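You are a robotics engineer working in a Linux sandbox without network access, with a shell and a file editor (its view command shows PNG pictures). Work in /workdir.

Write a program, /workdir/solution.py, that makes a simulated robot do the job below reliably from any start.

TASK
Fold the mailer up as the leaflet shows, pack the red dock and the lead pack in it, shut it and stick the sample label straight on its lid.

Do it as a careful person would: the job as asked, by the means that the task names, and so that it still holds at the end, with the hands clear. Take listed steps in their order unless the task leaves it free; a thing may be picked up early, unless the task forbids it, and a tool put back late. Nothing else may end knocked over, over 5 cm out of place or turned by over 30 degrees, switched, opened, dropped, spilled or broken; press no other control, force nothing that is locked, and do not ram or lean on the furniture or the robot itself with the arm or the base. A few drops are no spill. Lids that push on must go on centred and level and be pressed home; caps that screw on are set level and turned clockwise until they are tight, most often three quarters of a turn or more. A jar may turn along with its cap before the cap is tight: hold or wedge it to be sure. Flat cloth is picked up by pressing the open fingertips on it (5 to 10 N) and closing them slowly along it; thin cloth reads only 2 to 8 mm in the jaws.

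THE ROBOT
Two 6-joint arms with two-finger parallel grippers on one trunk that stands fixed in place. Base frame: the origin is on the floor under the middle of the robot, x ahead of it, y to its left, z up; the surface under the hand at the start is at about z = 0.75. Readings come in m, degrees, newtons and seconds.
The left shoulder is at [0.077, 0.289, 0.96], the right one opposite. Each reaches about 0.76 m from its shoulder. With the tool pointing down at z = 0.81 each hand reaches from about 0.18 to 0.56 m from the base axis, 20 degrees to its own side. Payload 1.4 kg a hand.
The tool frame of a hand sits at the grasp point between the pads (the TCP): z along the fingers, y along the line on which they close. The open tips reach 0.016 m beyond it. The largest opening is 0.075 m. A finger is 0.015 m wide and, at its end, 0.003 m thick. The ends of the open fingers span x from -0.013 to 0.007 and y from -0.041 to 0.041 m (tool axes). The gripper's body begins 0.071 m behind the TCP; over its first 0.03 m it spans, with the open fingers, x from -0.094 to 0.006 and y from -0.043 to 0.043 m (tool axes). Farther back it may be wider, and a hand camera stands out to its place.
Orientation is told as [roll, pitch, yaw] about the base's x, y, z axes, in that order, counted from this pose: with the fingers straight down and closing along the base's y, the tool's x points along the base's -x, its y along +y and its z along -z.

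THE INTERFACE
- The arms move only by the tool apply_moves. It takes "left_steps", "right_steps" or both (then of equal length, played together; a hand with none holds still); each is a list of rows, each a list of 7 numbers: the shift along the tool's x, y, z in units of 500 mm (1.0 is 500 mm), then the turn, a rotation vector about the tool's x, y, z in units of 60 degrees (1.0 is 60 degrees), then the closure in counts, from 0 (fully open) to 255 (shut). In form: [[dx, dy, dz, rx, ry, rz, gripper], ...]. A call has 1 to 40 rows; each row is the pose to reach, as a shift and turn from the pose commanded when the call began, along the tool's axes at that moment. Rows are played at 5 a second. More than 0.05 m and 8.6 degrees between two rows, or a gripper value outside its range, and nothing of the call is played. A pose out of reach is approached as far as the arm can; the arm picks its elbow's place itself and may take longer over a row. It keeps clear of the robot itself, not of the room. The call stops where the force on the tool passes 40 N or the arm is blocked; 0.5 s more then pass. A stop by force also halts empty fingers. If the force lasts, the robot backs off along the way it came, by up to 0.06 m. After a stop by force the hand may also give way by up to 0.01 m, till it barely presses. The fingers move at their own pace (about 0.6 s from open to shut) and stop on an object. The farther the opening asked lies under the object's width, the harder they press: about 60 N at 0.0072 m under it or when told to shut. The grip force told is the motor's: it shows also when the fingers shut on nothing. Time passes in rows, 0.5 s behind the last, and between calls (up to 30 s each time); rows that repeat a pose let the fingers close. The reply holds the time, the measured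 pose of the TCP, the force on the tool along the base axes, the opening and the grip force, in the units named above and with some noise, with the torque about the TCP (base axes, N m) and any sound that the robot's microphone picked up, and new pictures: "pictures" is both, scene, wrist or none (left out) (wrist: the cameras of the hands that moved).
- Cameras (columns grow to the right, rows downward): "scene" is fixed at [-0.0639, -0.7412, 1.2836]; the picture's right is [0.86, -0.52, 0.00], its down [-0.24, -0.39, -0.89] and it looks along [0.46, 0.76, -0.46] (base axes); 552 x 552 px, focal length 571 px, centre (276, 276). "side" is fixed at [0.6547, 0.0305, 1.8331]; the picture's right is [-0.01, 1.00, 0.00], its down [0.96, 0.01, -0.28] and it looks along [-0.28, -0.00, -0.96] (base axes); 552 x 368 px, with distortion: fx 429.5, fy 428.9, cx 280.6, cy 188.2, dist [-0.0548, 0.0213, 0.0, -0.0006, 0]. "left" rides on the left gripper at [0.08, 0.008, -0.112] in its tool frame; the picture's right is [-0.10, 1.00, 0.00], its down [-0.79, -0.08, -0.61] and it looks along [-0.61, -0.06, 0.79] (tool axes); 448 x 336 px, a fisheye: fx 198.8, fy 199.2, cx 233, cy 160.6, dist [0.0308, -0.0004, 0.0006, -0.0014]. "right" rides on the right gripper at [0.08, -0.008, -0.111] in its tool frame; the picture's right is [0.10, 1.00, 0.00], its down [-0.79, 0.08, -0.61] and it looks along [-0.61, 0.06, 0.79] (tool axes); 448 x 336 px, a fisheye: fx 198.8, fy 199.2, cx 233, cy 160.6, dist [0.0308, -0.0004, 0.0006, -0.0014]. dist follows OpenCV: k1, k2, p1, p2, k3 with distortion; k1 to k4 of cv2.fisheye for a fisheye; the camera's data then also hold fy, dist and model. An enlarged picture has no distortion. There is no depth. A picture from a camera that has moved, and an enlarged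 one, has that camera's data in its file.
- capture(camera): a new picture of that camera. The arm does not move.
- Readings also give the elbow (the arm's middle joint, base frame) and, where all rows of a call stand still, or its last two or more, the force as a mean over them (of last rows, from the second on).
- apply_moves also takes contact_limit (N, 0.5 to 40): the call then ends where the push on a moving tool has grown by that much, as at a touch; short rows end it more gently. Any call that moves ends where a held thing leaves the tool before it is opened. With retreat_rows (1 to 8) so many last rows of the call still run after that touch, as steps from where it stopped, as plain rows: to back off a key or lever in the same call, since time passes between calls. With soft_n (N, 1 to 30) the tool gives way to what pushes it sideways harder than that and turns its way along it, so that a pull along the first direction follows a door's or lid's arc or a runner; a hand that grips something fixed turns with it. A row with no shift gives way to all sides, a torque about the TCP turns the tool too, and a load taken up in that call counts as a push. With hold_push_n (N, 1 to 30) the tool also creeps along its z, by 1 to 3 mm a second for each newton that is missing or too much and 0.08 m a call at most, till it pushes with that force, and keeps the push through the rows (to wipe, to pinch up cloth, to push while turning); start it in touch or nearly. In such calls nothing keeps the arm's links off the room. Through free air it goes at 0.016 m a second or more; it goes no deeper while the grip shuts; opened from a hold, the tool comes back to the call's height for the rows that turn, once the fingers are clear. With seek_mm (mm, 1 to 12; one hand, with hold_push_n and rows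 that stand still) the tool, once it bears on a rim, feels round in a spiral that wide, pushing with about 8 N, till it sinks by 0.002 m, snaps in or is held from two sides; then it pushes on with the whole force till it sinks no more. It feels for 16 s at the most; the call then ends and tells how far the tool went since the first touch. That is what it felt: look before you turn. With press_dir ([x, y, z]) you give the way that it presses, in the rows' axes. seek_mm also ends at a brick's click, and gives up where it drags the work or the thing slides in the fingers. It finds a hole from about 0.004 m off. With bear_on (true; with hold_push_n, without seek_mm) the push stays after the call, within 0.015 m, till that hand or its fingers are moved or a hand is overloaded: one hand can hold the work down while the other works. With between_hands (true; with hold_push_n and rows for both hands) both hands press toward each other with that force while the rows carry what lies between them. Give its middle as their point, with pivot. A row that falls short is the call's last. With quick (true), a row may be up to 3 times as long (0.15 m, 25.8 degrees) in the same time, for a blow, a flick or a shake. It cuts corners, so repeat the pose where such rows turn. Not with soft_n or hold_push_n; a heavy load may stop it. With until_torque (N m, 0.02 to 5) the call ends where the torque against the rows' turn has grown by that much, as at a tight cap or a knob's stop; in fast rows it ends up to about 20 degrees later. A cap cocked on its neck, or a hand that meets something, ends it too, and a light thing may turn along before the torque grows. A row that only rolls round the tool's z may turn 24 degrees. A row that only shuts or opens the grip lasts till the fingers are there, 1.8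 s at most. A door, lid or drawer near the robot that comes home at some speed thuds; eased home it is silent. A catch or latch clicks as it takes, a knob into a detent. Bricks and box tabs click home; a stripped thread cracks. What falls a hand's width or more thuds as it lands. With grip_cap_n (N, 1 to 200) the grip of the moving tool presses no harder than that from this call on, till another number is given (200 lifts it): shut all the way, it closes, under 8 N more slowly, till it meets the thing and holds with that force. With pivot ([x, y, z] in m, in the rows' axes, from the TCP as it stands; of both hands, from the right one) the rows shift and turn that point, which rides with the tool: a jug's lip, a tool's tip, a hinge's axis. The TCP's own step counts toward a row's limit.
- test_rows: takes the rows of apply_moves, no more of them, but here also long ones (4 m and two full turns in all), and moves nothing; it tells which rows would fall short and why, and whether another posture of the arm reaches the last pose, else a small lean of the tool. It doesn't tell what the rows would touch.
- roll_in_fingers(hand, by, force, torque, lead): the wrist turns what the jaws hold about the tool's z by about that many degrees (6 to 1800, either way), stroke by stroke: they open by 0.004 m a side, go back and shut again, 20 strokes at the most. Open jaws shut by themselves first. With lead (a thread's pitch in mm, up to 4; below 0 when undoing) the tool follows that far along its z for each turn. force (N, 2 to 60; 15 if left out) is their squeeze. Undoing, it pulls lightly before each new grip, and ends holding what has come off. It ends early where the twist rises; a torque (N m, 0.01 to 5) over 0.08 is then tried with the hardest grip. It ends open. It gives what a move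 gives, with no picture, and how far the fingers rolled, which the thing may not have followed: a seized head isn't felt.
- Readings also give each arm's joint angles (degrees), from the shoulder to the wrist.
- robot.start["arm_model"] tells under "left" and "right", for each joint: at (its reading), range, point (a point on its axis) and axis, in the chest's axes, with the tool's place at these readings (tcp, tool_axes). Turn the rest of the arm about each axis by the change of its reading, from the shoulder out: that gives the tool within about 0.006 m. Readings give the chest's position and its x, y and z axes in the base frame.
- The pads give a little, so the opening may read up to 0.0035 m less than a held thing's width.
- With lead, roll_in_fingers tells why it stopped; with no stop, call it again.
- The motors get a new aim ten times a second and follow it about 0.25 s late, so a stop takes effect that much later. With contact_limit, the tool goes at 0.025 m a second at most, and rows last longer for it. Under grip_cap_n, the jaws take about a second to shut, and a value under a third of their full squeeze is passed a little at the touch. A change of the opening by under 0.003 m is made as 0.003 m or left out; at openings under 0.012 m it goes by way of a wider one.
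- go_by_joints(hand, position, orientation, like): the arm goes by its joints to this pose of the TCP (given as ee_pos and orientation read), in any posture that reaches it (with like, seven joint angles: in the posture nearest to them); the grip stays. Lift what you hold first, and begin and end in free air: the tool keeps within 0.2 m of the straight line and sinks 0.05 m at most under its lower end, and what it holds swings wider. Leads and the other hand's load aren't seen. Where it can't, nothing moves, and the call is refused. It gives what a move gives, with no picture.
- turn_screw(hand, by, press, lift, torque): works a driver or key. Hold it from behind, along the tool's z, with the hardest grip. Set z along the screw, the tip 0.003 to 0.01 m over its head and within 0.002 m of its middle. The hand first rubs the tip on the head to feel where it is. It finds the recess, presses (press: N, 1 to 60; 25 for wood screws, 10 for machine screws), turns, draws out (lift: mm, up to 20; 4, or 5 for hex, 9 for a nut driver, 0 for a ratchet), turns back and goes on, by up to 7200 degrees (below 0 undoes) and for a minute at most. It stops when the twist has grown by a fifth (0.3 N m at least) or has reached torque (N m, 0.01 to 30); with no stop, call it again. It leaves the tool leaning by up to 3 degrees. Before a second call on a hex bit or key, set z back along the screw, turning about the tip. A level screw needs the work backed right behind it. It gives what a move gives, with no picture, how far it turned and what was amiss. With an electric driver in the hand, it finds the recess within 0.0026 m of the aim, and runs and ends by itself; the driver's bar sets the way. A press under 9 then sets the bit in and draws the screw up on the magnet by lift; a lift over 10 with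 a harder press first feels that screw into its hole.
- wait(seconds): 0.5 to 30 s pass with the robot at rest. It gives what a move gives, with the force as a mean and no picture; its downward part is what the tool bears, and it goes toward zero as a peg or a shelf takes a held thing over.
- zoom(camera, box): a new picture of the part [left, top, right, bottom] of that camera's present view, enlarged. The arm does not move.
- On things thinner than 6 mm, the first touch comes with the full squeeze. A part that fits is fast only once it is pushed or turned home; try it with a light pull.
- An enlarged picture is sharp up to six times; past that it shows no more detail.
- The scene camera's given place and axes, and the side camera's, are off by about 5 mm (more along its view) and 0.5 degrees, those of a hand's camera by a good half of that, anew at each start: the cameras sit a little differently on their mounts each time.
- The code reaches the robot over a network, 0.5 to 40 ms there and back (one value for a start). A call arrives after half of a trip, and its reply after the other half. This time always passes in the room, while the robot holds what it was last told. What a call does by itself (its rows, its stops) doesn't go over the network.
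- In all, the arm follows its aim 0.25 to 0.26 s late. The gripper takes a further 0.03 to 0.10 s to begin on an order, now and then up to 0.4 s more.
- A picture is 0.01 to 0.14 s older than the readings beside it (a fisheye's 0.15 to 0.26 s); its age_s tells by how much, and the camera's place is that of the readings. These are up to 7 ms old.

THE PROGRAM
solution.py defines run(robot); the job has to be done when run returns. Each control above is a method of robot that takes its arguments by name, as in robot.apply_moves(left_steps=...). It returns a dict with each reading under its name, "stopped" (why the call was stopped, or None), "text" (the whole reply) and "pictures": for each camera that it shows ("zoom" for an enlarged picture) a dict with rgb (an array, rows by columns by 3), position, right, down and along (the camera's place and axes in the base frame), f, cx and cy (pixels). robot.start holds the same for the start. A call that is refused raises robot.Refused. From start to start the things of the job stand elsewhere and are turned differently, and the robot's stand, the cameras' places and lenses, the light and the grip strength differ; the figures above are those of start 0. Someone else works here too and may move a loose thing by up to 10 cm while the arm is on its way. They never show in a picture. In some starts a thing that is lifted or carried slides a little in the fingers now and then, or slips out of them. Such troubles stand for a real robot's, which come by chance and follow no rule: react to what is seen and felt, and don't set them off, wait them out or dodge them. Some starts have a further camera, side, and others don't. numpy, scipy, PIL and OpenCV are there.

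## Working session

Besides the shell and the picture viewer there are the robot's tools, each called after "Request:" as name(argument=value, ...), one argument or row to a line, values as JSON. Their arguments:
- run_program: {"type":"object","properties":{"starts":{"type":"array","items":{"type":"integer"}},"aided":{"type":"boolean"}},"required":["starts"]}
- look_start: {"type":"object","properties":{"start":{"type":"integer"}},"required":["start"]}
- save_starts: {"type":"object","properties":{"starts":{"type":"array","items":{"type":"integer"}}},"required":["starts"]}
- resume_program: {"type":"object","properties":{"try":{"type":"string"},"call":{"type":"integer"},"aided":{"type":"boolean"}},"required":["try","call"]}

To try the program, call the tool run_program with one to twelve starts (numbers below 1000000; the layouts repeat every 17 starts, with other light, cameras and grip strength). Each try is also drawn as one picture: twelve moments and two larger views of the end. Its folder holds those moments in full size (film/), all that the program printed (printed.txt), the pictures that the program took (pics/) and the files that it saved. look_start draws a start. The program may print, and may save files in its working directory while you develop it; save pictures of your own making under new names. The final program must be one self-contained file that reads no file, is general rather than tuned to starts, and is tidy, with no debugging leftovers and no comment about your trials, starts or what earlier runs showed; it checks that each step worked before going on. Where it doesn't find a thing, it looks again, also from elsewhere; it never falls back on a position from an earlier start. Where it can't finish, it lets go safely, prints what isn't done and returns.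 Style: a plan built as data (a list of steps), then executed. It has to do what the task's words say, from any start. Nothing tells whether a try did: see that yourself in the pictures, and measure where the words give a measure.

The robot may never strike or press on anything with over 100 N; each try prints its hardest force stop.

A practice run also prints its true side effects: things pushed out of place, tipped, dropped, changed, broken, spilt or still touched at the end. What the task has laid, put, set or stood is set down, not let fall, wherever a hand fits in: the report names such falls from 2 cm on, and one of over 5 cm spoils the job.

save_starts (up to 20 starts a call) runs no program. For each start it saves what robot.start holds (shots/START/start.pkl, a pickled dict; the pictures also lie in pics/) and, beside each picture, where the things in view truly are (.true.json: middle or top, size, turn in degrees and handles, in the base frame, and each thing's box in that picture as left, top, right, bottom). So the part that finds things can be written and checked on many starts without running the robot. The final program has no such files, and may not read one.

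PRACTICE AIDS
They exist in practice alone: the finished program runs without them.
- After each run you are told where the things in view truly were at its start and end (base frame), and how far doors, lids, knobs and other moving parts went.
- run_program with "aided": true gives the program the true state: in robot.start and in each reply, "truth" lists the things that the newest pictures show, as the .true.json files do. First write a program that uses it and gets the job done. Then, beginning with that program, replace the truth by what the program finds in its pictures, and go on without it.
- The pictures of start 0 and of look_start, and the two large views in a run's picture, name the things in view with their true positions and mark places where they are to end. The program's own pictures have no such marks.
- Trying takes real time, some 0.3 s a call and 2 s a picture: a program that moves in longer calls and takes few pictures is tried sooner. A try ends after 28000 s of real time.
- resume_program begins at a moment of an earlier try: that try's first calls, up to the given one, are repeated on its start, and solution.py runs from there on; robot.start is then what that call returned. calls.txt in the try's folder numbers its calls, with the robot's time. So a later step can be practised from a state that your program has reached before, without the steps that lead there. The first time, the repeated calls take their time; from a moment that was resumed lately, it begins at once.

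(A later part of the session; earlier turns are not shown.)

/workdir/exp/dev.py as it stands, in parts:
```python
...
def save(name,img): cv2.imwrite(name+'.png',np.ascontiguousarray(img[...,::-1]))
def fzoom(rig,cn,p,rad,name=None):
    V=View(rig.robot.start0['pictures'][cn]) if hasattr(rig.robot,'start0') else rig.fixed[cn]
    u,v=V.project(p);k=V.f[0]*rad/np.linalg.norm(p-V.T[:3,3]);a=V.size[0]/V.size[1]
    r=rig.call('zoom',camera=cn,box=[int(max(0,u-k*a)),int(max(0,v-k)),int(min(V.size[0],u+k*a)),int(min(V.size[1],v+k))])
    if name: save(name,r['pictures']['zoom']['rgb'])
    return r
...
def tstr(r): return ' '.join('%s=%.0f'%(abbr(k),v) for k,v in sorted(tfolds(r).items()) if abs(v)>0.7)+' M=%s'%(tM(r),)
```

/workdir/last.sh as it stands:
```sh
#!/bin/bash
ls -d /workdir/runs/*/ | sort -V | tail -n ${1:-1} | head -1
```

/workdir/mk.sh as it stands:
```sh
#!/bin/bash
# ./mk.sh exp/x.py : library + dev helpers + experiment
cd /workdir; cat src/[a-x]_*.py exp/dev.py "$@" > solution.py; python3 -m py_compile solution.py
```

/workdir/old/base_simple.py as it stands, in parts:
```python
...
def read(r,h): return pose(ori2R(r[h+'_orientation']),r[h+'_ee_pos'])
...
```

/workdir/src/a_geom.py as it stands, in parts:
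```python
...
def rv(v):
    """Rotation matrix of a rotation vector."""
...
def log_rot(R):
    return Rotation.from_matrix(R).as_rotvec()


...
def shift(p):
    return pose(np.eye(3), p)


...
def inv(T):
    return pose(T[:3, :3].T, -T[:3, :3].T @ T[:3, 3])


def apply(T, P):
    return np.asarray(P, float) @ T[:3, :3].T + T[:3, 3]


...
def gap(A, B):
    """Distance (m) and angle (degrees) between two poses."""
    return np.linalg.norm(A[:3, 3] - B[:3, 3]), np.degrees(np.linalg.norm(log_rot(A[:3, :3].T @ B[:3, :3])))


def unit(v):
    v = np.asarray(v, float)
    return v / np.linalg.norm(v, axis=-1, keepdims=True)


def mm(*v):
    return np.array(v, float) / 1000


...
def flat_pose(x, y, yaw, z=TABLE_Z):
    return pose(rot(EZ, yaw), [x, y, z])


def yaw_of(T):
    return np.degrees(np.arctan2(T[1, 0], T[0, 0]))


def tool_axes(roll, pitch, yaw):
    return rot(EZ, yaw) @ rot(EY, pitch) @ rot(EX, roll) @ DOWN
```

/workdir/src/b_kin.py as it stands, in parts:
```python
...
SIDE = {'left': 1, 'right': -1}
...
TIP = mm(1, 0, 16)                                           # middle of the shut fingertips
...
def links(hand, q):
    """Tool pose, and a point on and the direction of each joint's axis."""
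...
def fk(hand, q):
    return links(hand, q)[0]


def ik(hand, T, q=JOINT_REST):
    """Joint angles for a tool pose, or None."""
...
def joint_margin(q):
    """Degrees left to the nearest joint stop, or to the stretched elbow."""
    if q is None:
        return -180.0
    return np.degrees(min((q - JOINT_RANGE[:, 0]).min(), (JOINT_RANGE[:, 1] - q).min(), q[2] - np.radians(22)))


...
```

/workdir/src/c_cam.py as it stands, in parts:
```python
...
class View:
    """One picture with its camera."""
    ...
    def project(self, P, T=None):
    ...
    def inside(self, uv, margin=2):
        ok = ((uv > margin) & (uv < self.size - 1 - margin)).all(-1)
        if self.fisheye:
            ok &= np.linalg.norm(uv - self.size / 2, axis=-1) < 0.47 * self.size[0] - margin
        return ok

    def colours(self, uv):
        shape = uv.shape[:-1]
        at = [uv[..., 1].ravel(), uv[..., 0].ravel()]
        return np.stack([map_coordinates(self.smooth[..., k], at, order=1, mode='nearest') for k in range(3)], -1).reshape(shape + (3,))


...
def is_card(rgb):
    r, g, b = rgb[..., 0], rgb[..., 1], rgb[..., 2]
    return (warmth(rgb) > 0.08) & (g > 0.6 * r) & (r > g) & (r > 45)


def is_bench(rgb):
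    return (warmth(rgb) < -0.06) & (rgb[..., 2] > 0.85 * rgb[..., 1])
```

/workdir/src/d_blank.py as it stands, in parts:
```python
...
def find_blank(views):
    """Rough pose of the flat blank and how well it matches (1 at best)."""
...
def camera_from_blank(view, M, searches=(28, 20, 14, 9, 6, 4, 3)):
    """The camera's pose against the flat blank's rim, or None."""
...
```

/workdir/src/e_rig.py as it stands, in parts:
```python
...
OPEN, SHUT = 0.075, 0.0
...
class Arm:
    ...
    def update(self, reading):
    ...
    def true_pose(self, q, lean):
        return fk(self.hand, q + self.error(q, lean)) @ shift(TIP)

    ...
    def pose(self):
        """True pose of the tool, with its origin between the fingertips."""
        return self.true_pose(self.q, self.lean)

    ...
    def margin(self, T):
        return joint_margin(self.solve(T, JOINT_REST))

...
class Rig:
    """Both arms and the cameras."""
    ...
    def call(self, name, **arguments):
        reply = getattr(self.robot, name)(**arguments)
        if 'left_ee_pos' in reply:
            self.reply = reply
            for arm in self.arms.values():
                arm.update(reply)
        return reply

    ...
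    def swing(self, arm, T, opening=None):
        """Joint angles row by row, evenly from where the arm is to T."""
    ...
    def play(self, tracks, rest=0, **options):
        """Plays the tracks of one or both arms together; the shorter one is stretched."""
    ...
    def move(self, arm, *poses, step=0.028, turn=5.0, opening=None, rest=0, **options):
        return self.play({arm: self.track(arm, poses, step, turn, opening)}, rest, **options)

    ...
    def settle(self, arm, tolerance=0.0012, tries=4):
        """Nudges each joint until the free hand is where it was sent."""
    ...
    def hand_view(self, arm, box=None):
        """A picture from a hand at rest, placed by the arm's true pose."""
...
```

View /workdir/v/a.png

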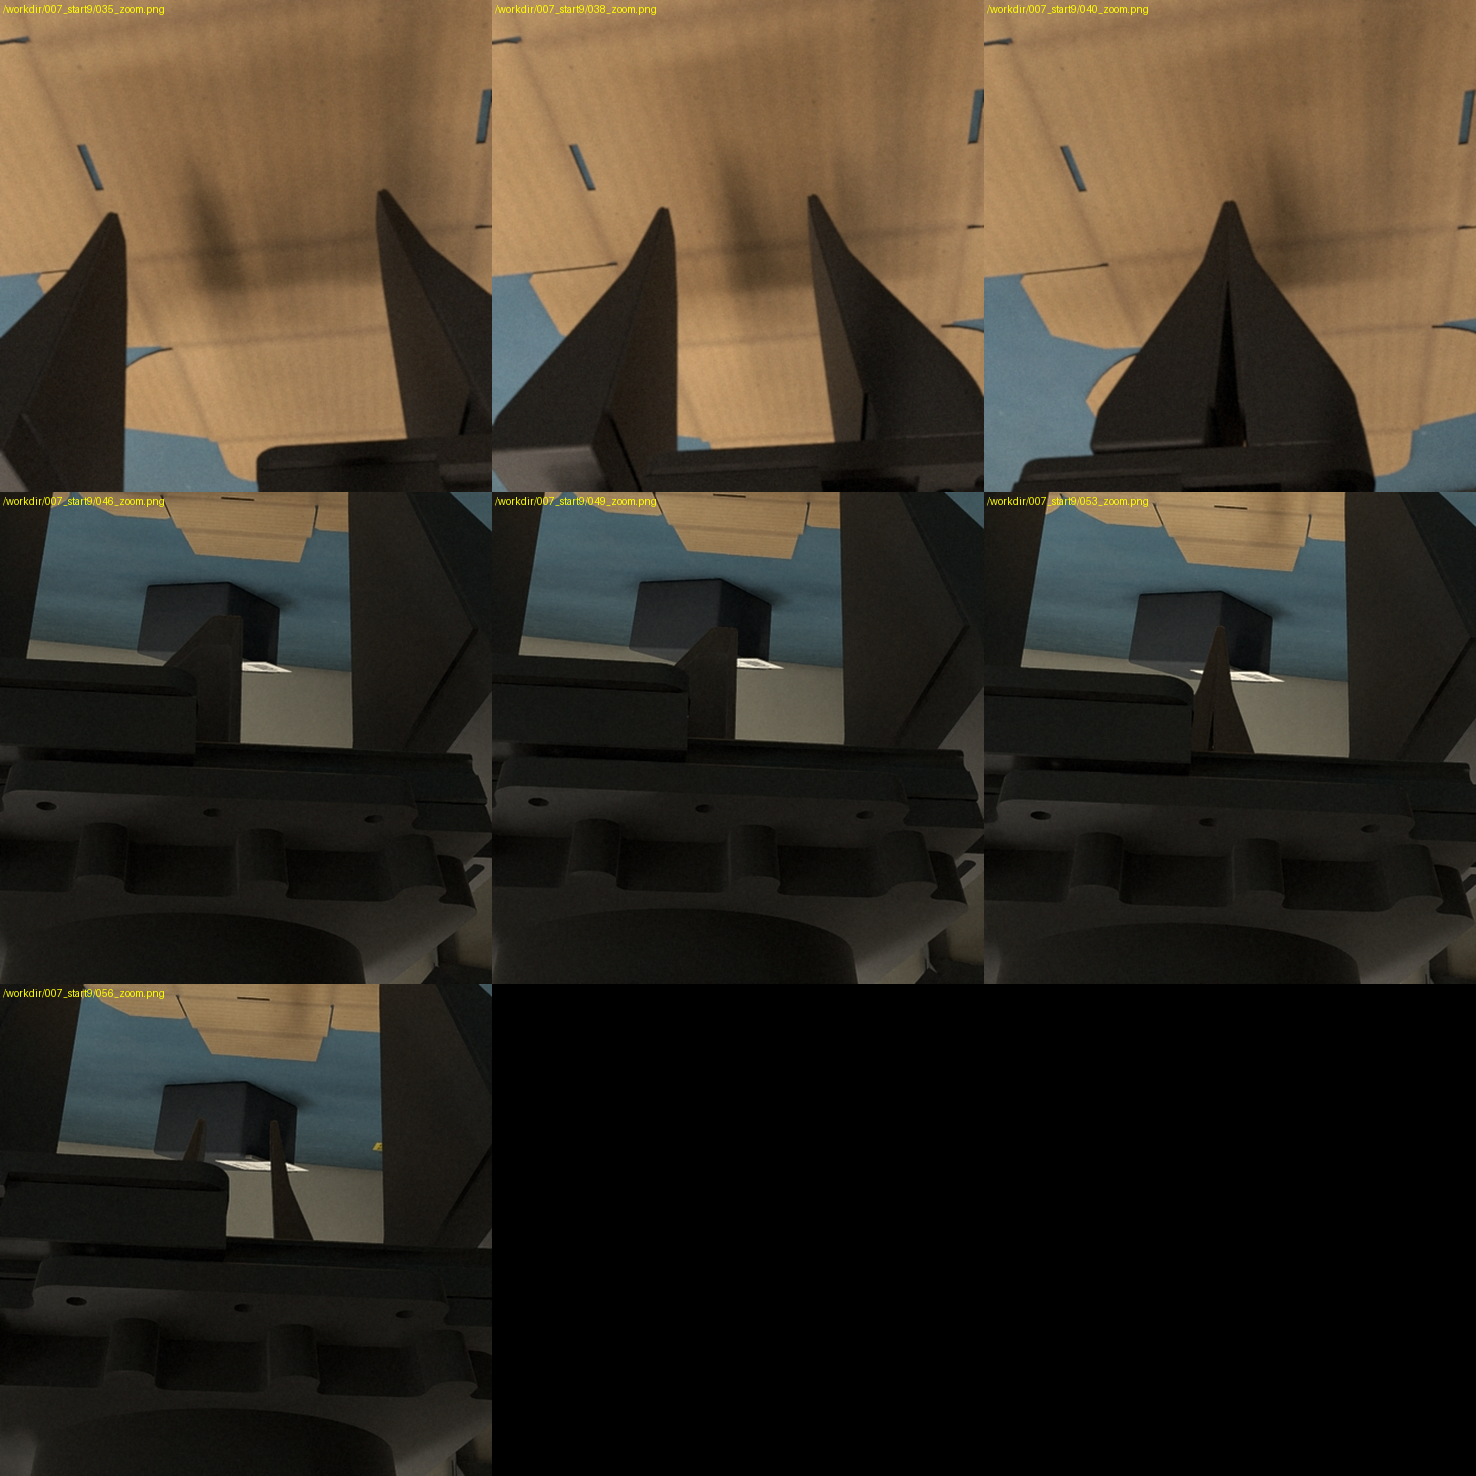

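```bash
cd /workdir
cat > src/f_calib.py <<'EOF'
# ---------------------------------------------------------------- calibration on the flat blank
TIP_BOX = (170, 105, 296, 199)
TIP_CORNERS = np.array([mm(5.5, -38.8, -0.3), mm(5.5, 38.8, -0.3)])


def fingertip_pixels(view):
    """The two open fingertips, dark against the card, or None."""
    red = view.smooth[..., 0]
    h, w = red.shape
    dark = (red < 0.5 * np.percentile(red[:h // 3], 50)) & ~is_bench(view.smooth)
    count, labels = cv2.connectedComponents(cv2.morphologyEx(dark.astype(np.uint8), cv2.MORPH_OPEN, np.ones((3, 3))))
    fingers = np.isin(labels, np.setdiff1d(labels[-5], [0]))
    tips = []
    for half in (np.arange(w) < w / 2, np.arange(w) >= w / 2):
        v, u = np.nonzero(fingers & half)
        if len(v) < 500:
            return None
        tip = np.array([u[v < v.min() + 4].mean(), v.min() - 0.5])
        if not is_card(view.colours(tip + np.array([[0, -6.], [-7, -4], [7, -4]]))).all():
            return None
        tips.append(tip)
    return np.array(tips)


def fit_arms(rig, sightings, tips, M):
    """Fits joint offsets, camera mounts and the blank's pose to what the hands saw of the blank."""
    spread = np.r_[np.radians([1.5, 2, 2, 4, 4, 2]), np.radians([0.5] * 3), [0.005] * 3]

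    def unpack(x):
        for k, arm in enumerate(rig.arms.values()):
            y = x[3 + 12 * k:15 + 12 * k] * spread
            arm.offset, arm.mount = y[:6], pose(rv(y[6:9]), y[9:])
        return M @ flat_pose(0.03 * x[0], 0.03 * x[1], 3 * x[2], 0)

    def misfit(x):
        blank, r = unpack(x), [x]
        for arm, q, lean, camera, on_blank, weight in sightings:
            seen, model = blank @ on_blank @ inv(camera) @ inv(arm.mount), arm.true_pose(q, lean)
            r += [weight * (seen - model)[:3, 3] / 0.0013, weight * log_rot(seen[:3, :3].T @ model[:3, :3]) / np.radians(0.25)]
        for arm, camera, rays in tips:
            r.append((unit(apply(inv(arm.mount @ camera), TIP_CORNERS)) - rays).ravel() / 0.001)
        return np.concatenate(r)
    fit = least_squares(misfit, np.zeros(27), loss='soft_l1', f_scale=2, max_nfev=15)
    return unpack(fit.x), misfit(fit.x)


def sighting(arm, view, M, weight=1.0):
    T = camera_from_blank(view, M)
    if T is None:
        return []
    camera = inv(fk(arm.hand, arm.q) @ shift(TIP)) @ view.told
    return [(arm, arm.q.copy(), arm.lean.copy(), camera, inv(M) @ T, weight)]


def home_pose(arm):
    return pose(tool_axes(0, 0, 15 * arm.s), [0.29, 0.37 * arm.s, 0.95])


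def calibrate(rig):
    views = {k: View(v) for k, v in rig.reply['pictures'].items()}
    rig.play({arm: rig.swing(arm, home_pose(arm)) for arm in rig.arms.values()})
    rig.fixed = {k: View(rig.call('capture', camera=k)['pictures'][k]) for k in views if k not in SIDE}
    M, score = find_blank(list(rig.fixed.values()))
    sightings, tips = [], []
    for arm in rig.arms.values():
        s = arm.s
        for k, (x, y, z, roll, pitch, yaw) in enumerate([(40, 0, 100, 0, 0, 0), (20, 0, 55, 0, 0, 40), (-70, 0, 60, 10, -25, 70), (80, -30, 60, 0, -25, 20),
                                        (20, 130, 70, -35, -10, -20), (0, 80, 60, 20, -10, -40)]):
            T = M @ pose(tool_axes(-s * roll, pitch, -s * yaw), mm(x, s * y, z))
            if arm.margin(T) < 5:
                continue
            rig.play({arm: rig.swing(arm, T)}, rest=1)
            sightings += sighting(arm, rig.hand_view(arm), M)
            if k == 1:
                view = rig.hand_view(arm, TIP_BOX)
                found = fingertip_pixels(view)
                if found is not None:
                    tips.append((arm, inv(fk(arm.hand, arm.q) @ shift(TIP)) @ view.told, view.rays(found)))
            if k == 0:
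                M, _ = fit_arms(rig, sightings, tips, M)
        rig.move(arm, shift(mm(0, 0, 60)) @ arm.goal)
        rig.play({arm: rig.swing(arm, home_pose(arm))})
    M, r = fit_arms(rig, sightings, tips, M)
    print(len(sightings), len(tips), np.sqrt((r[27:] ** 2).mean()))
    return M


EOF
cat >> exp/dev.py <<'EOF'
class Counted:
    def __init__(s,robot,n=0): s.robot=robot;s.n=n;s.start=robot.start;s.Refused=robot.Refused
    def __getattr__(s,k):
        f=getattr(s.robot,k)
        def g(**kw):
            s.n+=1
            return f(**kw)
        return g
def checkpoint(rig,name,**extra):
    rig.call('wait',seconds=0.5)
    r=rig.robot;rig.robot=None
    pickle.dump((r.n,{h:a.__dict__ for h,a in rig.arms.items()},{k:v.__dict__ for k,v in rig.fixed.items()},extra),open('ck_%s.pkl'%name,'wb'));rig.robot=r
    print('CK',name,'call',r.n)
def restore(robot,path):
    n,arms,fixed,extra=pickle.load(open('/workdir/runs/'+path,'rb'))
    rig=Rig(Counted(robot,n))
    for h in arms: rig.arms[h].__dict__.update(arms[h])
    rig.fixed={}
    for k,d in fixed.items(): v=View.__new__(View);v.__dict__=d;rig.fixed[k]=v
    return rig,extra
EOF
cat > exp/e5.py <<'EOF'
def run(robot):
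    rig=Rig(Counted(robot));L,R=rig.left,rig.right
    M=calibrate(rig);print(M[:3,3],yaw_of(M))
    for a in(L,R): print(np.degrees(a.offset),np.degrees(log_rot(a.mount[:3,:3])),a.mount[:3,3]*1e3)
    for v in rig.fixed.values():
        T=camera_from_blank(v,M);print(gap(T,v.T));v.T=T
    rig.call('capture',camera='side')
    checkpoint(rig,'cal',M=M)
    for a in(L,R):
        T=M@pose(tool_axes(0,0,0),mm(0,0,20))
        rig.play({a:rig.swing(a,shift(mm(0,0,60))@T,SHUT)});rig.move(a,T)
        for z in(10,5,0,-5,-10,-20,-30,-10,0,10):
            rig.move(a,M@pose(tool_axes(0,0,0),mm(0,0,z)),step=0.005,rest=3);print(z,(inv(M)@a.pose)[:3,3]*1e3,rig.reply.get(a.hand+'_mean force'))
        rig.move(a,shift(mm(0,0,80))@T);rig.play({a:rig.swing(a,home_pose(a))})
EOF
./mk.sh exp/e5.py
```

```text
(no output)
```

Request:
run_program(
  starts=[9],
  aided=true,
)

```text
start 9: the program crashed; ended at 65 s after 38 calls; force stops 0; side effects: none; picture: runs/008_start9/film.png
truly, at the start (base frame, m): mailer middle [0.413, 0.03, 0.751], turned -87.0 degrees; red dock middle [0.404, -0.253, 0.779], turned 143.0 degrees; mailer inside top [0.417, 0.03, 0.752], turned -87.0 degrees; lead pack middle [0.344, -0.325, 0.765], turned 137.0 degrees; sample label middle [0.396, 0.39, 0.825], turned -60.0 degrees; mailer right inner wall middle [0.423, -0.15, 0.751], turned to -0.1 degrees (shut 90.0, open 0.0); sample tray middle [0.375, -0.288, 0.757], turned 140.0 degrees; mailer right wall top middle [0.421, -0.117, 0.751], turned to -0.1 degrees (shut 90.0, open 0.0); mailer right front ear middle [0.337, -0.075, 0.751], turned to 0.0 degrees (shut 90.0, open 0.0); mailer right outer wall middle [0.419, -0.083, 0.751], turned to 0.1 degrees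 (shut 90.0, open 0.0); mailer left front ear middle [0.327, 0.127, 0.751], turned to 0.0 degrees (shut 90.0, open 0.0); mailer front wall middle [0.331, 0.026, 0.751], turned to 0.0 degrees (shut 90.0, open 0.0); mailer right back ear middle [0.5, -0.066, 0.751], turned to -0.0 degrees (shut 90.0, open 0.0); mailer left outer wall middle [0.407, 0.143, 0.751], turned to 0.0 degrees (shut 90.0, open 0.0); mailer left wall top middle [0.406, 0.177, 0.751], turned to -0.0 degrees (shut 90.0, open 0.0); mailer left inner wall middle [0.404, 0.211, 0.751], turned to -0.0 degrees (shut 90.0, open 0.0)
truly, at the end (base frame, m): mailer middle [0.413, 0.03, 0.751], turned -87.0 degrees; red dock middle [0.404, -0.253, 0.779], turned 143.0 degrees; mailer inside top [0.417, 0.03, 0.752], turned -87.0 degrees; lead pack middle [0.344, -0.325, 0.765], turned 137.0 degrees; sample label middle [0.396, 0.39, 0.825], turned -60.0 degrees; label feeder middle [0.434, 0.411, 0.787], turned -60.0 degrees; sample tray middle [0.375, -0.288, 0.757], turned 140.0 degrees; mailer left inner wall middle [0.404, 0.211, 0.751], turned to -0.0 degrees (shut 90.0, open 0.0); mailer left wall top middle [0.406, 0.177, 0.751], turned to -0.0 degrees (shut 90.0, open 0.0); mailer left front ear middle [0.327, 0.127, 0.751], turned to -0.0 degrees (shut 90.0, open 0.0); mailer right inner wall middle [0.423, -0.15, 0.751], turned to -0.1 degrees (shut 90.0, open 0.0); mailer left outer wall middle [0.407, 0.143, 0.751], turned to 0.0 degrees (shut 90.0, open 0.0); mailer right wall top middle [0.421, -0.117, 0.751], turned to -0.1 degrees (shut 90.0, open 0.0); mailer right front ear middle [0.337, -0.075, 0.751], turned to 0.0 degrees (shut 90.0, open 0.0); mailer left back ear middle [0.489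, 0.135, 0.751], turned to 0.0 degrees (shut 90.0, open 0.0); mailer right outer wall middle [0.419, -0.083, 0.751], turned to 0.1 degrees (shut 90.0, open 0.0)
truly, parts that move: mailer right inner wall turns from 90 (shut) to 0 (open) degrees: -0.1 at the start, -0.1 to -0.1 on the way, -0.1 at the end; mailer right wall top turns from 90 (shut) to 0 (open) degrees: -0.1 at the start, -0.1 to -0.1 on the way, -0.1 at the end; mailer right front ear turns from 90 (shut) to 0 (open) degrees: 0 at the start, 0 to 0 on the way, 0 at the end; mailer right outer wall turns from 90 (shut) to 0 (open) degrees: 0.1 at the start, 0.1 to 0.1 on the way, 0.1 at the end; mailer left front ear turns from 90 (shut) to 0 (open) degrees: 0 at the start, 0 to 0 on the way, -0 at the end; mailer front wall turns from 90 (shut) to 0 (open) degrees: 0 at the start, 0 to 0 on the way, 0 at the end; mailer right back ear turns from 90 (shut) to 0 (open) degrees: -0 at the start, -0 to -0 on the way, 0 at the end; mailer left outer wall turns from 90 (shut) to 0 (open) degrees: 0 at the start, 0 to 0 on the way, 0 at the end
7 1 1.2389686514226539
[0.415 0.027 0.75 ] 2.6053569690959617
[ 0.894 -1.961  0.716 -2.489  0.23   0.31 ] [ 0.273 -0.102  0.244] [ 5.687  0.622 -1.128]
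[ 0.345 -2.188  1.294 -2.206  0.439 -2.026] [ 0.02  -0.374 -0.114] [-2.838  0.239  4.203]
(np.float64(0.0052210631481888), np.float64(0.1776889592834904))
(np.float64(0.006950702866410151), np.float64(0.505179604826709))
CK cal call 24
10 [-1.381  1.292  9.179] [-1.11, 0.47, 1.19]
5 [-0.482  0.642  4.267] [-2.68, 2.03, 0.8]
0 [ 0.775 -0.442  2.639] [-0.67, 0.52, 1.56]
-5 [ 0.687 -0.742  2.518] [0.26, 0.49, 3.9]
-10 [ 0.665 -0.567  2.337] [0.48, 0.63, 6.27]
-20 [ 0.489 -0.752  1.958] [-0.46, 1.33, 9.12]
-30 [ 0.228 -1.06   1.586] [-1.09, 1.9, 13.79]
-10 [ 0.569 -1.312  1.728] [1.18, -0.73, 3.41]
0 [ 0.114 -1.164  2.108] [0.64, -0.29, 0.65]
10 [-3.93   4.224  3.594] [-0.05, 0.17, -1.8]
Traceback (most recent call last):
  File "solution.py", line 657, in run
    rig.play({a:rig.swing(a,shift(mm(0,0,60))@T,SHUT)});rig.move(a,T)
                ~~~~~~~~~^^^^^^^^^^^^^^^^^^^^^^^^^^^^
  File "solution.py", line 469, in swing
    raise Trouble('the %s hand cannot reach %s' % (arm.hand, np.round(T[:3, 3], 3)))
<run_path>.Trouble: the right hand cannot reach [0.415 0.027 0.83 ]
```

```bash
cd /workdir; cat > exp/lib.py <<'EOF'
import glob,pickle,json,os,time,sys
for _f in sorted(glob.glob('/workdir/src/[a-x]_*.py')): exec(compile(open(_f).read(),_f,'exec'))
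exec(open('/workdir/exp/dev.py').read())
def shot(i):
    s=pickle.load(open(f'/workdir/shots/{i}/start.pkl','rb'));T={}
    for f in glob.glob(f'/workdir/shots/{i}/pics/*.true.json'):
        for t in json.load(open(f))['things']: T[t['name']]=t
    return s,T
EOF
cat > exp/maps.py <<'EOF'
exec(open('exp/lib.py').read())
for z in(0,0.065,0.12,0.18):
    o=[]
    for tilt in(-30,-15,0,15,30,45,60,75):
        rs=[r for r in np.arange(0.1,0.8,0.01) if joint_margin(ik('left',pose(tool_axes(0,-tilt,0),[0.06+r,0.3,.75+z])@shift(-TIP)))>3]
        o.append('%d:%.2f-%.2f'%(tilt,min(rs),max(rs)) if rs else '%d:none'%tilt)
    print(z,*o)
tiles=[]
for i in range(17):
    s,T=shot(i);v=View(s['pictures']['side']);st=0.003
    xs=np.arange(1.0,-0.05,-st);ys=np.arange(0.7,-0.65,-st)
    g=np.stack(np.meshgrid(xs,ys,[.75],indexing='ij'),-1)[:,:,0];uv=v.project(g);im=(v.colours(uv)*v.inside(uv)[...,None]).astype('u1').copy()
    px=lambda x,y:(int((0.7-y)/st),int((1.0-x)/st))
    for y in(.3,-.3): cv2.circle(im,px(.06,y),4,(255,0,0),-1);cv2.circle(im,px(.06,y),int(.5/st),(255,255,0),1)
    cv2.circle(im,px(.35,0),3,(0,255,0),-1);cv2.putText(im,str(i),(5,20),0,0.7,(255,255,255),2);tiles.append(im)
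tiles+=[0*im]*3
save('v/a',np.vstack([np.hstack(tiles[k:k+4]) for k in range(0,20,4)]))
EOF
python3 exp/maps.py
```

```text
0 -30:0.10-0.33 -15:0.10-0.41 0:0.10-0.48 15:0.13-0.55 30:0.21-0.62 45:0.27-0.68 60:0.34-0.73 75:0.49-0.75
0.065 -30:0.10-0.30 -15:0.10-0.39 0:0.10-0.47 15:0.10-0.54 30:0.10-0.61 45:0.25-0.67 60:0.32-0.73 75:0.43-0.76
0.12 -30:0.10-0.25 -15:0.10-0.36 0:0.10-0.45 15:0.10-0.52 30:0.10-0.59 45:0.14-0.66 60:0.29-0.72 75:0.36-0.76
0.18 -30:0.10-0.12 -15:0.10-0.28 0:0.10-0.40 15:0.10-0.50 30:0.10-0.57 45:0.11-0.64 60:0.19-0.71 75:0.32-0.76
```

View /workdir/v/a.png

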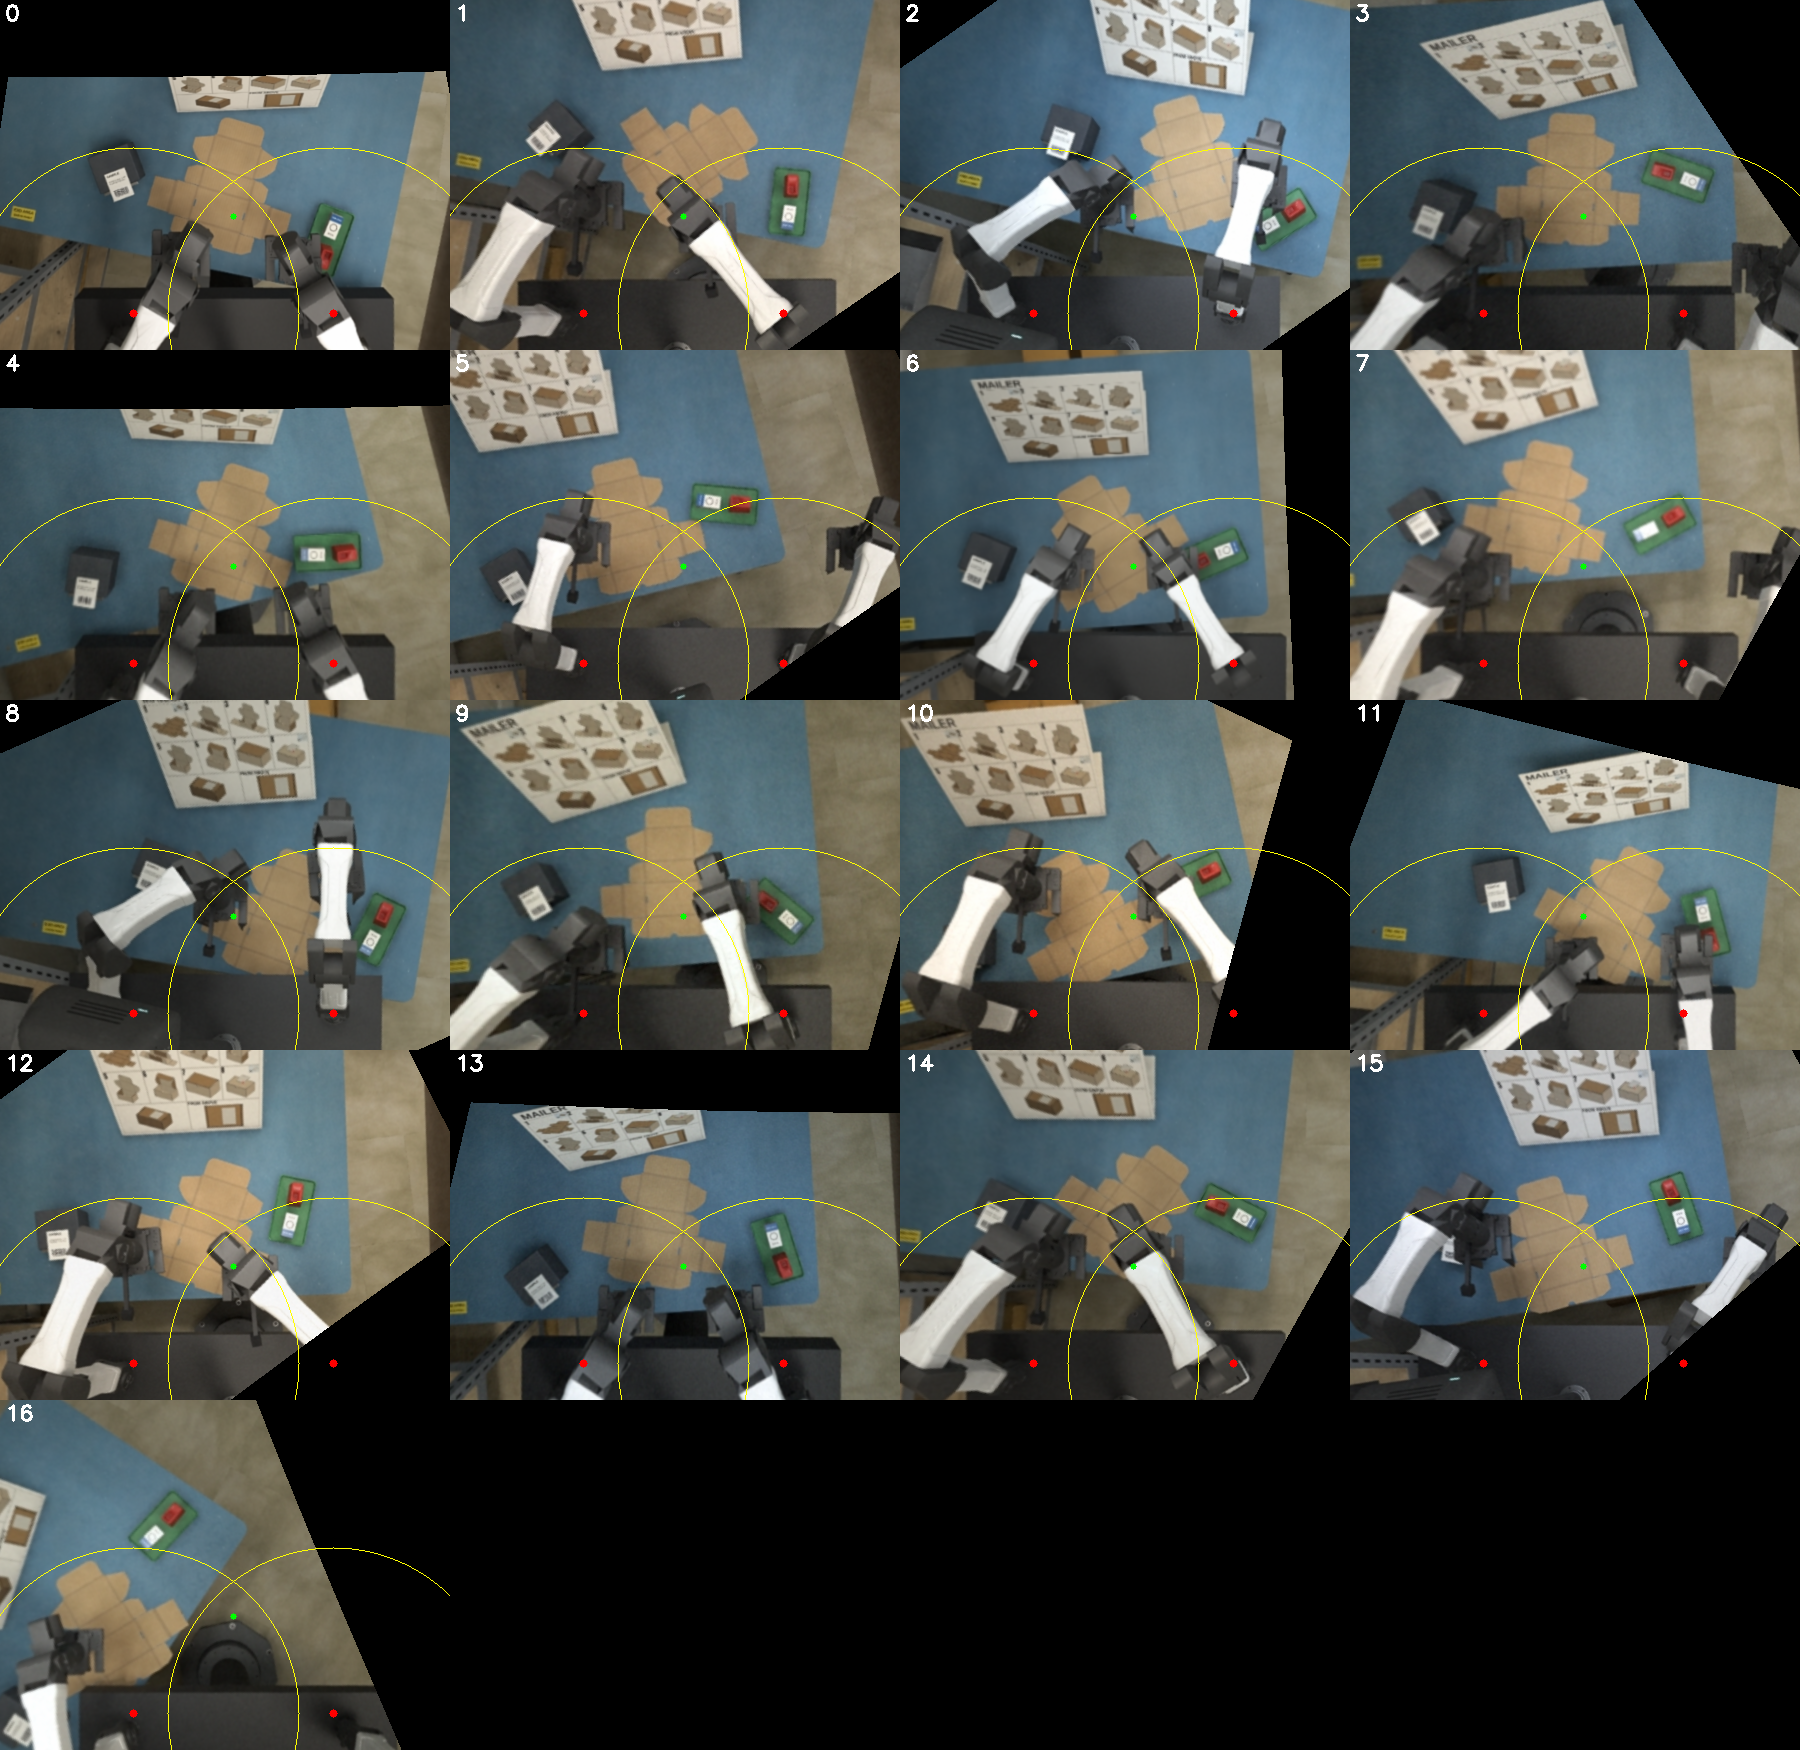

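```bash
cd /workdir
cat >> exp/dev.py <<'EOF'
def hand_pose(p,fingers,camera):
    z=unit(fingers);x=unit(np.asarray(camera,float)-z*(z@np.asarray(camera,float)))
    return pose(np.array([x,np.cross(z,x),z]).T,mm(*p))
def at(T,p): return pose(T[:3,:3],mm(*p))
def rel(M,a): return ((inv(M)@a.pose)[:3,3]*1e3).round(1)
def above(rig,a,T,up=90,opening=SHUT):
    rig.play({a:rig.swing(a,shift(mm(0,0,up))@T,opening)})
EOF
cat > exp/e6.py <<'EOF'
def run(robot):
    rig,X=restore(robot,'008_start9/ck_cal.pkl');M=X['M'];L,R=rig.left,rig.right
    H=hand_pose((25,70,5),(0.1,-0.5,-1),(-0.2,1,0))
    above(rig,L,M@H);rig.move(L,M@H);rig.move(L,M@at(H,(25,70,-15)),step=0.005)
    F=hand_pose((-122,-50,6),(0.35,0.15,-1),(0,-1,0))
    above(rig,R,M@F);rig.move(R,M@F);rig.settle(R)
    def go(p,tag=''):
        rig.move(R,M@at(F,p),step=0.004);print(tag,np.round(p),rel(M,R),R.force,tstr(rig.reply))
    go((-122,-50,-2));go((-112,-50,-2));go((-100,-50,-2))
    fzoom(rig,'scene',apply(M,mm(-90,-30,20)),0.09);rig.call('capture',camera='side')
    for th in(5,10,20,30,45):
        r=48;go((-51-r*np.cos(np.radians(th)),-50,r*np.sin(np.radians(th))),th)
    fzoom(rig,'scene',apply(M,mm(-90,-30,20)),0.09)
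    last=45
    for th in(60,75,90,105,120,135):
        P=lambda t:(-51-r*np.cos(np.radians(t)),-50,r*np.sin(np.radians(t)))
        go(P(th),th);go(P(th-15));go(P(th-45),'back');go(P(th-15))
    fzoom(rig,'scene',apply(M,mm(-50,-30,20)),0.12)
    go((-110,-50,60))
    for k in range(3): rig.call('wait',seconds=10);print(tstr(rig.reply))
EOF
./mk.sh exp/e6.py
```

```text
(no output)
```

Request:
resume_program(
  try="008_start9",
  call=24,
  aided=true,
)

```text
start 9: the program crashed; ended at 58 s after 12 calls; force stops 0; side effects: sample box is still touched; picture: runs/009_start9/film.png
truly, at the start (base frame, m): mailer middle [0.413, 0.03, 0.751], turned -87.0 degrees; red dock middle [0.404, -0.253, 0.779], turned 143.0 degrees; mailer inside top [0.417, 0.03, 0.752], turned -87.0 degrees; lead pack middle [0.344, -0.325, 0.765], turned 137.0 degrees; sample label middle [0.396, 0.39, 0.825], turned -60.0 degrees; mailer right inner wall middle [0.423, -0.15, 0.751], turned to -0.1 degrees (shut 90.0, open 0.0); sample tray middle [0.375, -0.288, 0.757], turned 140.0 degrees; mailer right wall top middle [0.421, -0.117, 0.751], turned to -0.1 degrees (shut 90.0, open 0.0); mailer right front ear middle [0.337, -0.075, 0.751], turned to 0.0 degrees (shut 90.0, open 0.0); mailer right outer wall middle [0.419, -0.083, 0.751], turned to 0.1 degrees (shut 90.0, open 0.0); mailer left front ear middle [0.327, 0.127, 0.751], turned to 0.0 degrees (shut 90.0, open 0.0); mailer front wall middle [0.331, 0.026, 0.751], turned to 0.0 degrees (shut 90.0, open 0.0); mailer right back ear middle [0.5, -0.066, 0.751], turned to -0.0 degrees (shut 90.0, open 0.0); mailer left outer wall middle [0.407, 0.143, 0.751], turned to 0.0 degrees (shut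 90.0, open 0.0); mailer left wall top middle [0.406, 0.177, 0.751], turned to -0.0 degrees (shut 90.0, open 0.0); mailer left inner wall middle [0.404, 0.211, 0.751], turned to -0.0 degrees (shut 90.0, open 0.0)
truly, at the end (base frame, m): mailer middle [0.414, 0.03, 0.751], turned -87.0 degrees; red dock middle [0.404, -0.253, 0.779], turned 143.0 degrees; mailer inside top [0.418, 0.03, 0.752], turned -87.0 degrees; lead pack middle [0.344, -0.325, 0.765], turned 137.0 degrees; sample label middle [0.396, 0.39, 0.825], turned -60.0 degrees; mailer left outer wall middle [0.408, 0.143, 0.751], turned to 0.0 degrees (shut 90.0, open 0.0); mailer front wall middle [0.331, 0.026, 0.751], turned to 0.0 degrees (shut 90.0, open 0.0); mailer left back ear middle [0.49, 0.135, 0.751], turned to 0.0 degrees (shut 90.0, open 0.0); mailer right front ear middle [0.338, -0.075, 0.751], turned to 0.0 degrees (shut 90.0, open 0.0); mailer left wall top middle [0.406, 0.177, 0.751], turned to -0.0 degrees (shut 90.0, open 0.0); mailer back wall middle [0.497, 0.034, 0.751], turned to 0.0 degrees (shut 90.0, open 0.0); mailer left front ear middle [0.327, 0.127, 0.751], turned to 0.0 degrees (shut 90.0, open 0.0); mailer left inner wall middle [0.404, 0.211, 0.751], turned to -0.0 degrees (shut 90.0, open 0.0); mailer right outer wall middle [0.419, -0.083, 0.751], turned to 0.1 degrees (shut 90.0, open 0.0); mailer left lid wing middle [0.574, 0.135, 0.751], turned to 0.0 degrees (shut 90.0, open 0.0); mailer right wall top middle [0.421, -0.117, 0.751], turned to -0.1 degrees (shut 90.0, open 0.0)
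truly, parts that move: mailer right inner wall turns from 90 (shut) to 0 (open) degrees: -0.1 at the start, -0.1 to -0.1 on the way, -0.1 at the end; mailer right wall top turns from 90 (shut) to 0 (open) degrees: -0.1 at the start, -0.1 to -0.1 on the way, -0.1 at the end; mailer right front ear turns from 90 (shut) to 0 (open) degrees: 0 at the start, 0 to 0 on the way, 0 at the end; mailer right outer wall turns from 90 (shut) to 0 (open) degrees: 0.1 at the start, 0.1 to 0.1 on the way, 0.1 at the end; mailer left front ear turns from 90 (shut) to 0 (open) degrees: 0 at the start, 0 to 0 on the way, 0 at the end; mailer front wall turns from 90 (shut) to 0 (open) degrees: 0 at the start, 0 to 0 on the way, 0 at the end; mailer right back ear turns from 90 (shut) to 0 (open) degrees: -0 at the start, -0 to -0 on the way, 0 at the end; mailer left outer wall turns from 90 (shut) to 0 (open) degrees: 0 at the start, 0 to 0 on the way, 0 at the end
 [-122  -50   -2] [-123.1  -49.5    4.1] [-1.8 -0.8 10.4]  M=([0.413, 0.03, 0.751], 3.0, 0)
 [-112  -50   -2] [-122.6  -49.7    3.7] [-7.8 -2.6 10.2]  M=([0.414, 0.03, 0.751], 3.0, 0)
 [-100  -50   -2] [-121.8  -49.6    3.1] [-10.1  -2.3  12.4]  M=([0.414, 0.03, 0.751], 3.0, 0)
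Traceback (most recent call last):
  File "solution.py", line 663, in run
    fzoom(rig,'scene',apply(M,mm(-90,-30,20)),0.09);rig.call('capture',camera='side')
    ~~~~~^^^^^^^^^^^^^^^^^^^^^^^^^^^^^^^^^^^^^^^^^^
  File "solution.py", line 612, in fzoom
    V=View(rig.robot.start0['pictures'][cn]) if hasattr(rig.robot,'start0') else rig.fixed[cn]
           ~~~~~~~~~~~~~~~~^^^^^^^^^^^^
TypeError: 'function' object is not subscriptable
```

```bash
cd /workdir; sed -i "s/V=View(rig.robot.start0.*/V=rig.fixed[cn]/" exp/dev.py; cat > exp/e7.py <<'EOF'
def run(robot):
    rig,X=restore(robot,'008_start9/ck_cal.pkl');M=X['M'];L,R=rig.left,rig.right
    log=[]
    for a,p,f,c in((R,(-140,-130,12),(0.35,0.15,-1),(0,-1,0)),(R,(-100,-170,12),(0,0.4,-1),(-1,0,0)),(L,(-100,170,12),(0.3,0,-1),(-1,0,0))):
        F=hand_pose(p,f,c);above(rig,a,M@F);rig.move(a,M@F)
        for d in((0,0,-20),(0,0,-30),(0,0,-42),(12,0,-42),(0,0,-42),(-12,0,-42),(0,12,-42),(0,-12,-42),(0,0,-42),(0,0,-25)):
            rig.move(a,M@shift(mm(*d))@F,step=0.005,rest=4);r=rig.reply
            log.append((a.hand,a.q,ik(a.hand,a.command,a.q),r[a.hand+'_mean force'],r[a.hand+'_torque']))
        rig.move(a,M@shift(mm(0,0,80))@F);rig.play({a:rig.swing(a,home_pose(a))})
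    pickle.dump(log,open('log.pkl','wb'))
EOF
./mk.sh exp/e7.py
```

```text
(no output)
```

Request:
resume_program(
  try="008_start9",
  call=24,
)

```text
start 9: the program crashed; ended at 50 s after 5 calls; force stops 1, the hardest at 46 N; side effects: none; picture: runs/010_start9/film.png
truly, at the start (base frame, m): mailer middle [0.413, 0.03, 0.751], turned -87.0 degrees; red dock middle [0.404, -0.253, 0.779], turned 143.0 degrees; mailer inside top [0.417, 0.03, 0.752], turned -87.0 degrees; lead pack middle [0.344, -0.325, 0.765], turned 137.0 degrees; sample label middle [0.396, 0.39, 0.825], turned -60.0 degrees; mailer right inner wall middle [0.423, -0.15, 0.751], turned to -0.1 degrees (shut 90.0, open 0.0); sample tray middle [0.375, -0.288, 0.757], turned 140.0 degrees; mailer right wall top middle [0.421, -0.117, 0.751], turned to -0.1 degrees (shut 90.0, open 0.0); mailer right front ear middle [0.337, -0.075, 0.751], turned to 0.0 degrees (shut 90.0, open 0.0); mailer right outer wall middle [0.419, -0.083, 0.751], turned to 0.1 degrees (shut 90.0, open 0.0); mailer left front ear middle [0.327, 0.127, 0.751], turned to 0.0 degrees (shut 90.0, open 0.0); mailer front wall middle [0.331, 0.026, 0.751], turned to 0.0 degrees (shut 90.0, open 0.0); mailer right back ear middle [0.5, -0.066, 0.751], turned to -0.0 degrees (shut 90.0, open 0.0); mailer left outer wall middle [0.407, 0.143, 0.751], turned to 0.0 degrees (shut 90.0, open 0.0); mailer left wall top middle [0.406, 0.177, 0.751], turned to -0.0 degrees (shut 90.0, open 0.0); mailer left inner wall middle [0.404, 0.211, 0.751], turned to -0.0 degrees (shut 90.0, open 0.0)
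truly, at the end (base frame, m): mailer middle [0.413, 0.03, 0.751], turned -87.0 degrees; red dock middle [0.404, -0.253, 0.779], turned 143.0 degrees; mailer inside top [0.417, 0.03, 0.752], turned -87.0 degrees; lead pack middle [0.344, -0.325, 0.765], turned 137.0 degrees; sample label middle [0.396, 0.39, 0.825], turned -60.0 degrees; mailer right front ear middle [0.337, -0.075, 0.751], turned to 0.0 degrees (shut 90.0, open 0.0); mailer front wall middle [0.331, 0.026, 0.751], turned to 0.0 degrees (shut 90.0, open 0.0); mailer right outer wall middle [0.419, -0.083, 0.751], turned to 0.1 degrees (shut 90.0, open 0.0); mailer right wall top middle [0.421, -0.117, 0.751], turned to -0.1 degrees (shut 90.0, open 0.0); mailer right inner wall middle [0.423, -0.15, 0.751], turned to -0.1 degrees (shut 90.0, open 0.0); sample tray middle [0.375, -0.288, 0.757], turned 140.0 degrees; mailer right back ear middle [0.5, -0.066, 0.751], turned to -0.0 degrees (shut 90.0, open 0.0); label feeder middle [0.434, 0.411, 0.787], turned -60.0 degrees; mailer left front ear middle [0.327, 0.127, 0.751], turned to 0.0 degrees (shut 90.0, open 0.0); mailer back wall middle [0.496, 0.035, 0.751], turned to -0.0 degrees (shut 90.0, open 0.0); mailer left outer wall middle [0.407, 0.143, 0.751], turned to 0.0 degrees (shut 90.0, open 0.0)
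truly, parts that move: mailer right inner wall turns from 90 (shut) to 0 (open) degrees: -0.1 at the start, -0.1 to -0.1 on the way, -0.1 at the end; mailer right wall top turns from 90 (shut) to 0 (open) degrees: -0.1 at the start, -0.1 to -0.1 on the way, -0.1 at the end; mailer right front ear turns from 90 (shut) to 0 (open) degrees: 0 at the start, 0 to 0 on the way, 0 at the end; mailer right outer wall turns from 90 (shut) to 0 (open) degrees: 0.1 at the start, 0.1 to 0.1 on the way, 0.1 at the end; mailer left front ear turns from 90 (shut) to 0 (open) degrees: 0 at the start, 0 to 0 on the way, 0 at the end; mailer front wall turns from 90 (shut) to 0 (open) degrees: 0 at the start, 0 to 0 on the way, 0 at the end; mailer right back ear turns from 90 (shut) to 0 (open) degrees: -0 at the start, -0 to -0 on the way, -0 at the end; mailer left outer wall turns from 90 (shut) to 0 (open) degrees: 0 at the start, 0 to 0 on the way, 0 at the end
Traceback (most recent call last):
  File "solution.py", line 660, in run
    rig.move(a,M@shift(mm(*d))@F,step=0.005,rest=4);r=rig.reply
    ~~~~~~~~^^^^^^^^^^^^^^^^^^^^^^^^^^^^^^^^^^^^^^^
  File "solution.py", line 487, in move
    return self.play({arm: self.track(arm, poses, step, turn, opening)}, rest, **options)
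           ~~~~~~~~~^^^^^^^^^^^^^^^^^^^^^^^^^^^^^^^^^^^^^^^^^^^^^^^^^^^^^^^^^^^^^^^^^^^^^
  File "solution.py", line 483, in play
    raise Trouble('a move was stopped: %s' % reply['text'][-400:])
<run_path>.Trouble: a move was stopped: ht_elbow: [0.1249, -0.213, 1.2088]
right joints allow a turn about the tool's z of: [50.0, -30.0]
chest position: [0.0001, 0.0002, 0.9599]
chest axes: [[1.0, 0.0, 0.0], [0.0, 1.0, 0.0], [0.0, 0.0, 1.0]]
stops so far: 1, the hardest at 46 N
stopped in row 3 (right hand): the force on the tool passed its limit at 46 N (the readings are from after the stop); the commanded pose is now the measured one
```

```bash
cd /workdir; cat > exp/id3.py <<'EOF'
exec(open('exp/lib.py').read())
log=pickle.load(open(sys.argv[1]+'log.pkl','rb'))
E=[];Tq=[];T2=[]
for h,q,qc,F,Tt in log:
    T,P,A=links(h,q);tip=apply(T,TIP)
    tau=-(np.cross(A,T[:3,3]-P)@F+A@Tt);t2=-(np.cross(A,tip-P)@F)
    E.append(qc-q);Tq.append(tau);T2.append(t2)
    if len(E)<=10: print(np.degrees(qc-q).round(1),tau.round(2),F,Tt)
E=np.array(E).reshape(3,10,6)
for X in(Tq,T2):
    X=np.array(X).reshape(3,10,6)
    for e,x in zip(E,X): print([ (round(np.polyfit(e[:,j],x[:,j],1)[0],1).item(),round(np.corrcoef(e[:,j],x[:,j])[0,1],2).item()) for j in range(6)])
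EOF
python3 exp/id3.py $(./last.sh)
```

```text
Traceback (most recent call last):
  File "/workdir/exp/id3.py", line 2, in <module>
    log=pickle.load(open(sys.argv[1]+'log.pkl','rb'))
                    ~~~~^^^^^^^^^^^^^^^^^^^^^^^^^^^^
FileNotFoundError: [Errno 2] No such file or directory: '/workdir/runs/010_start9/log.pkl'
```

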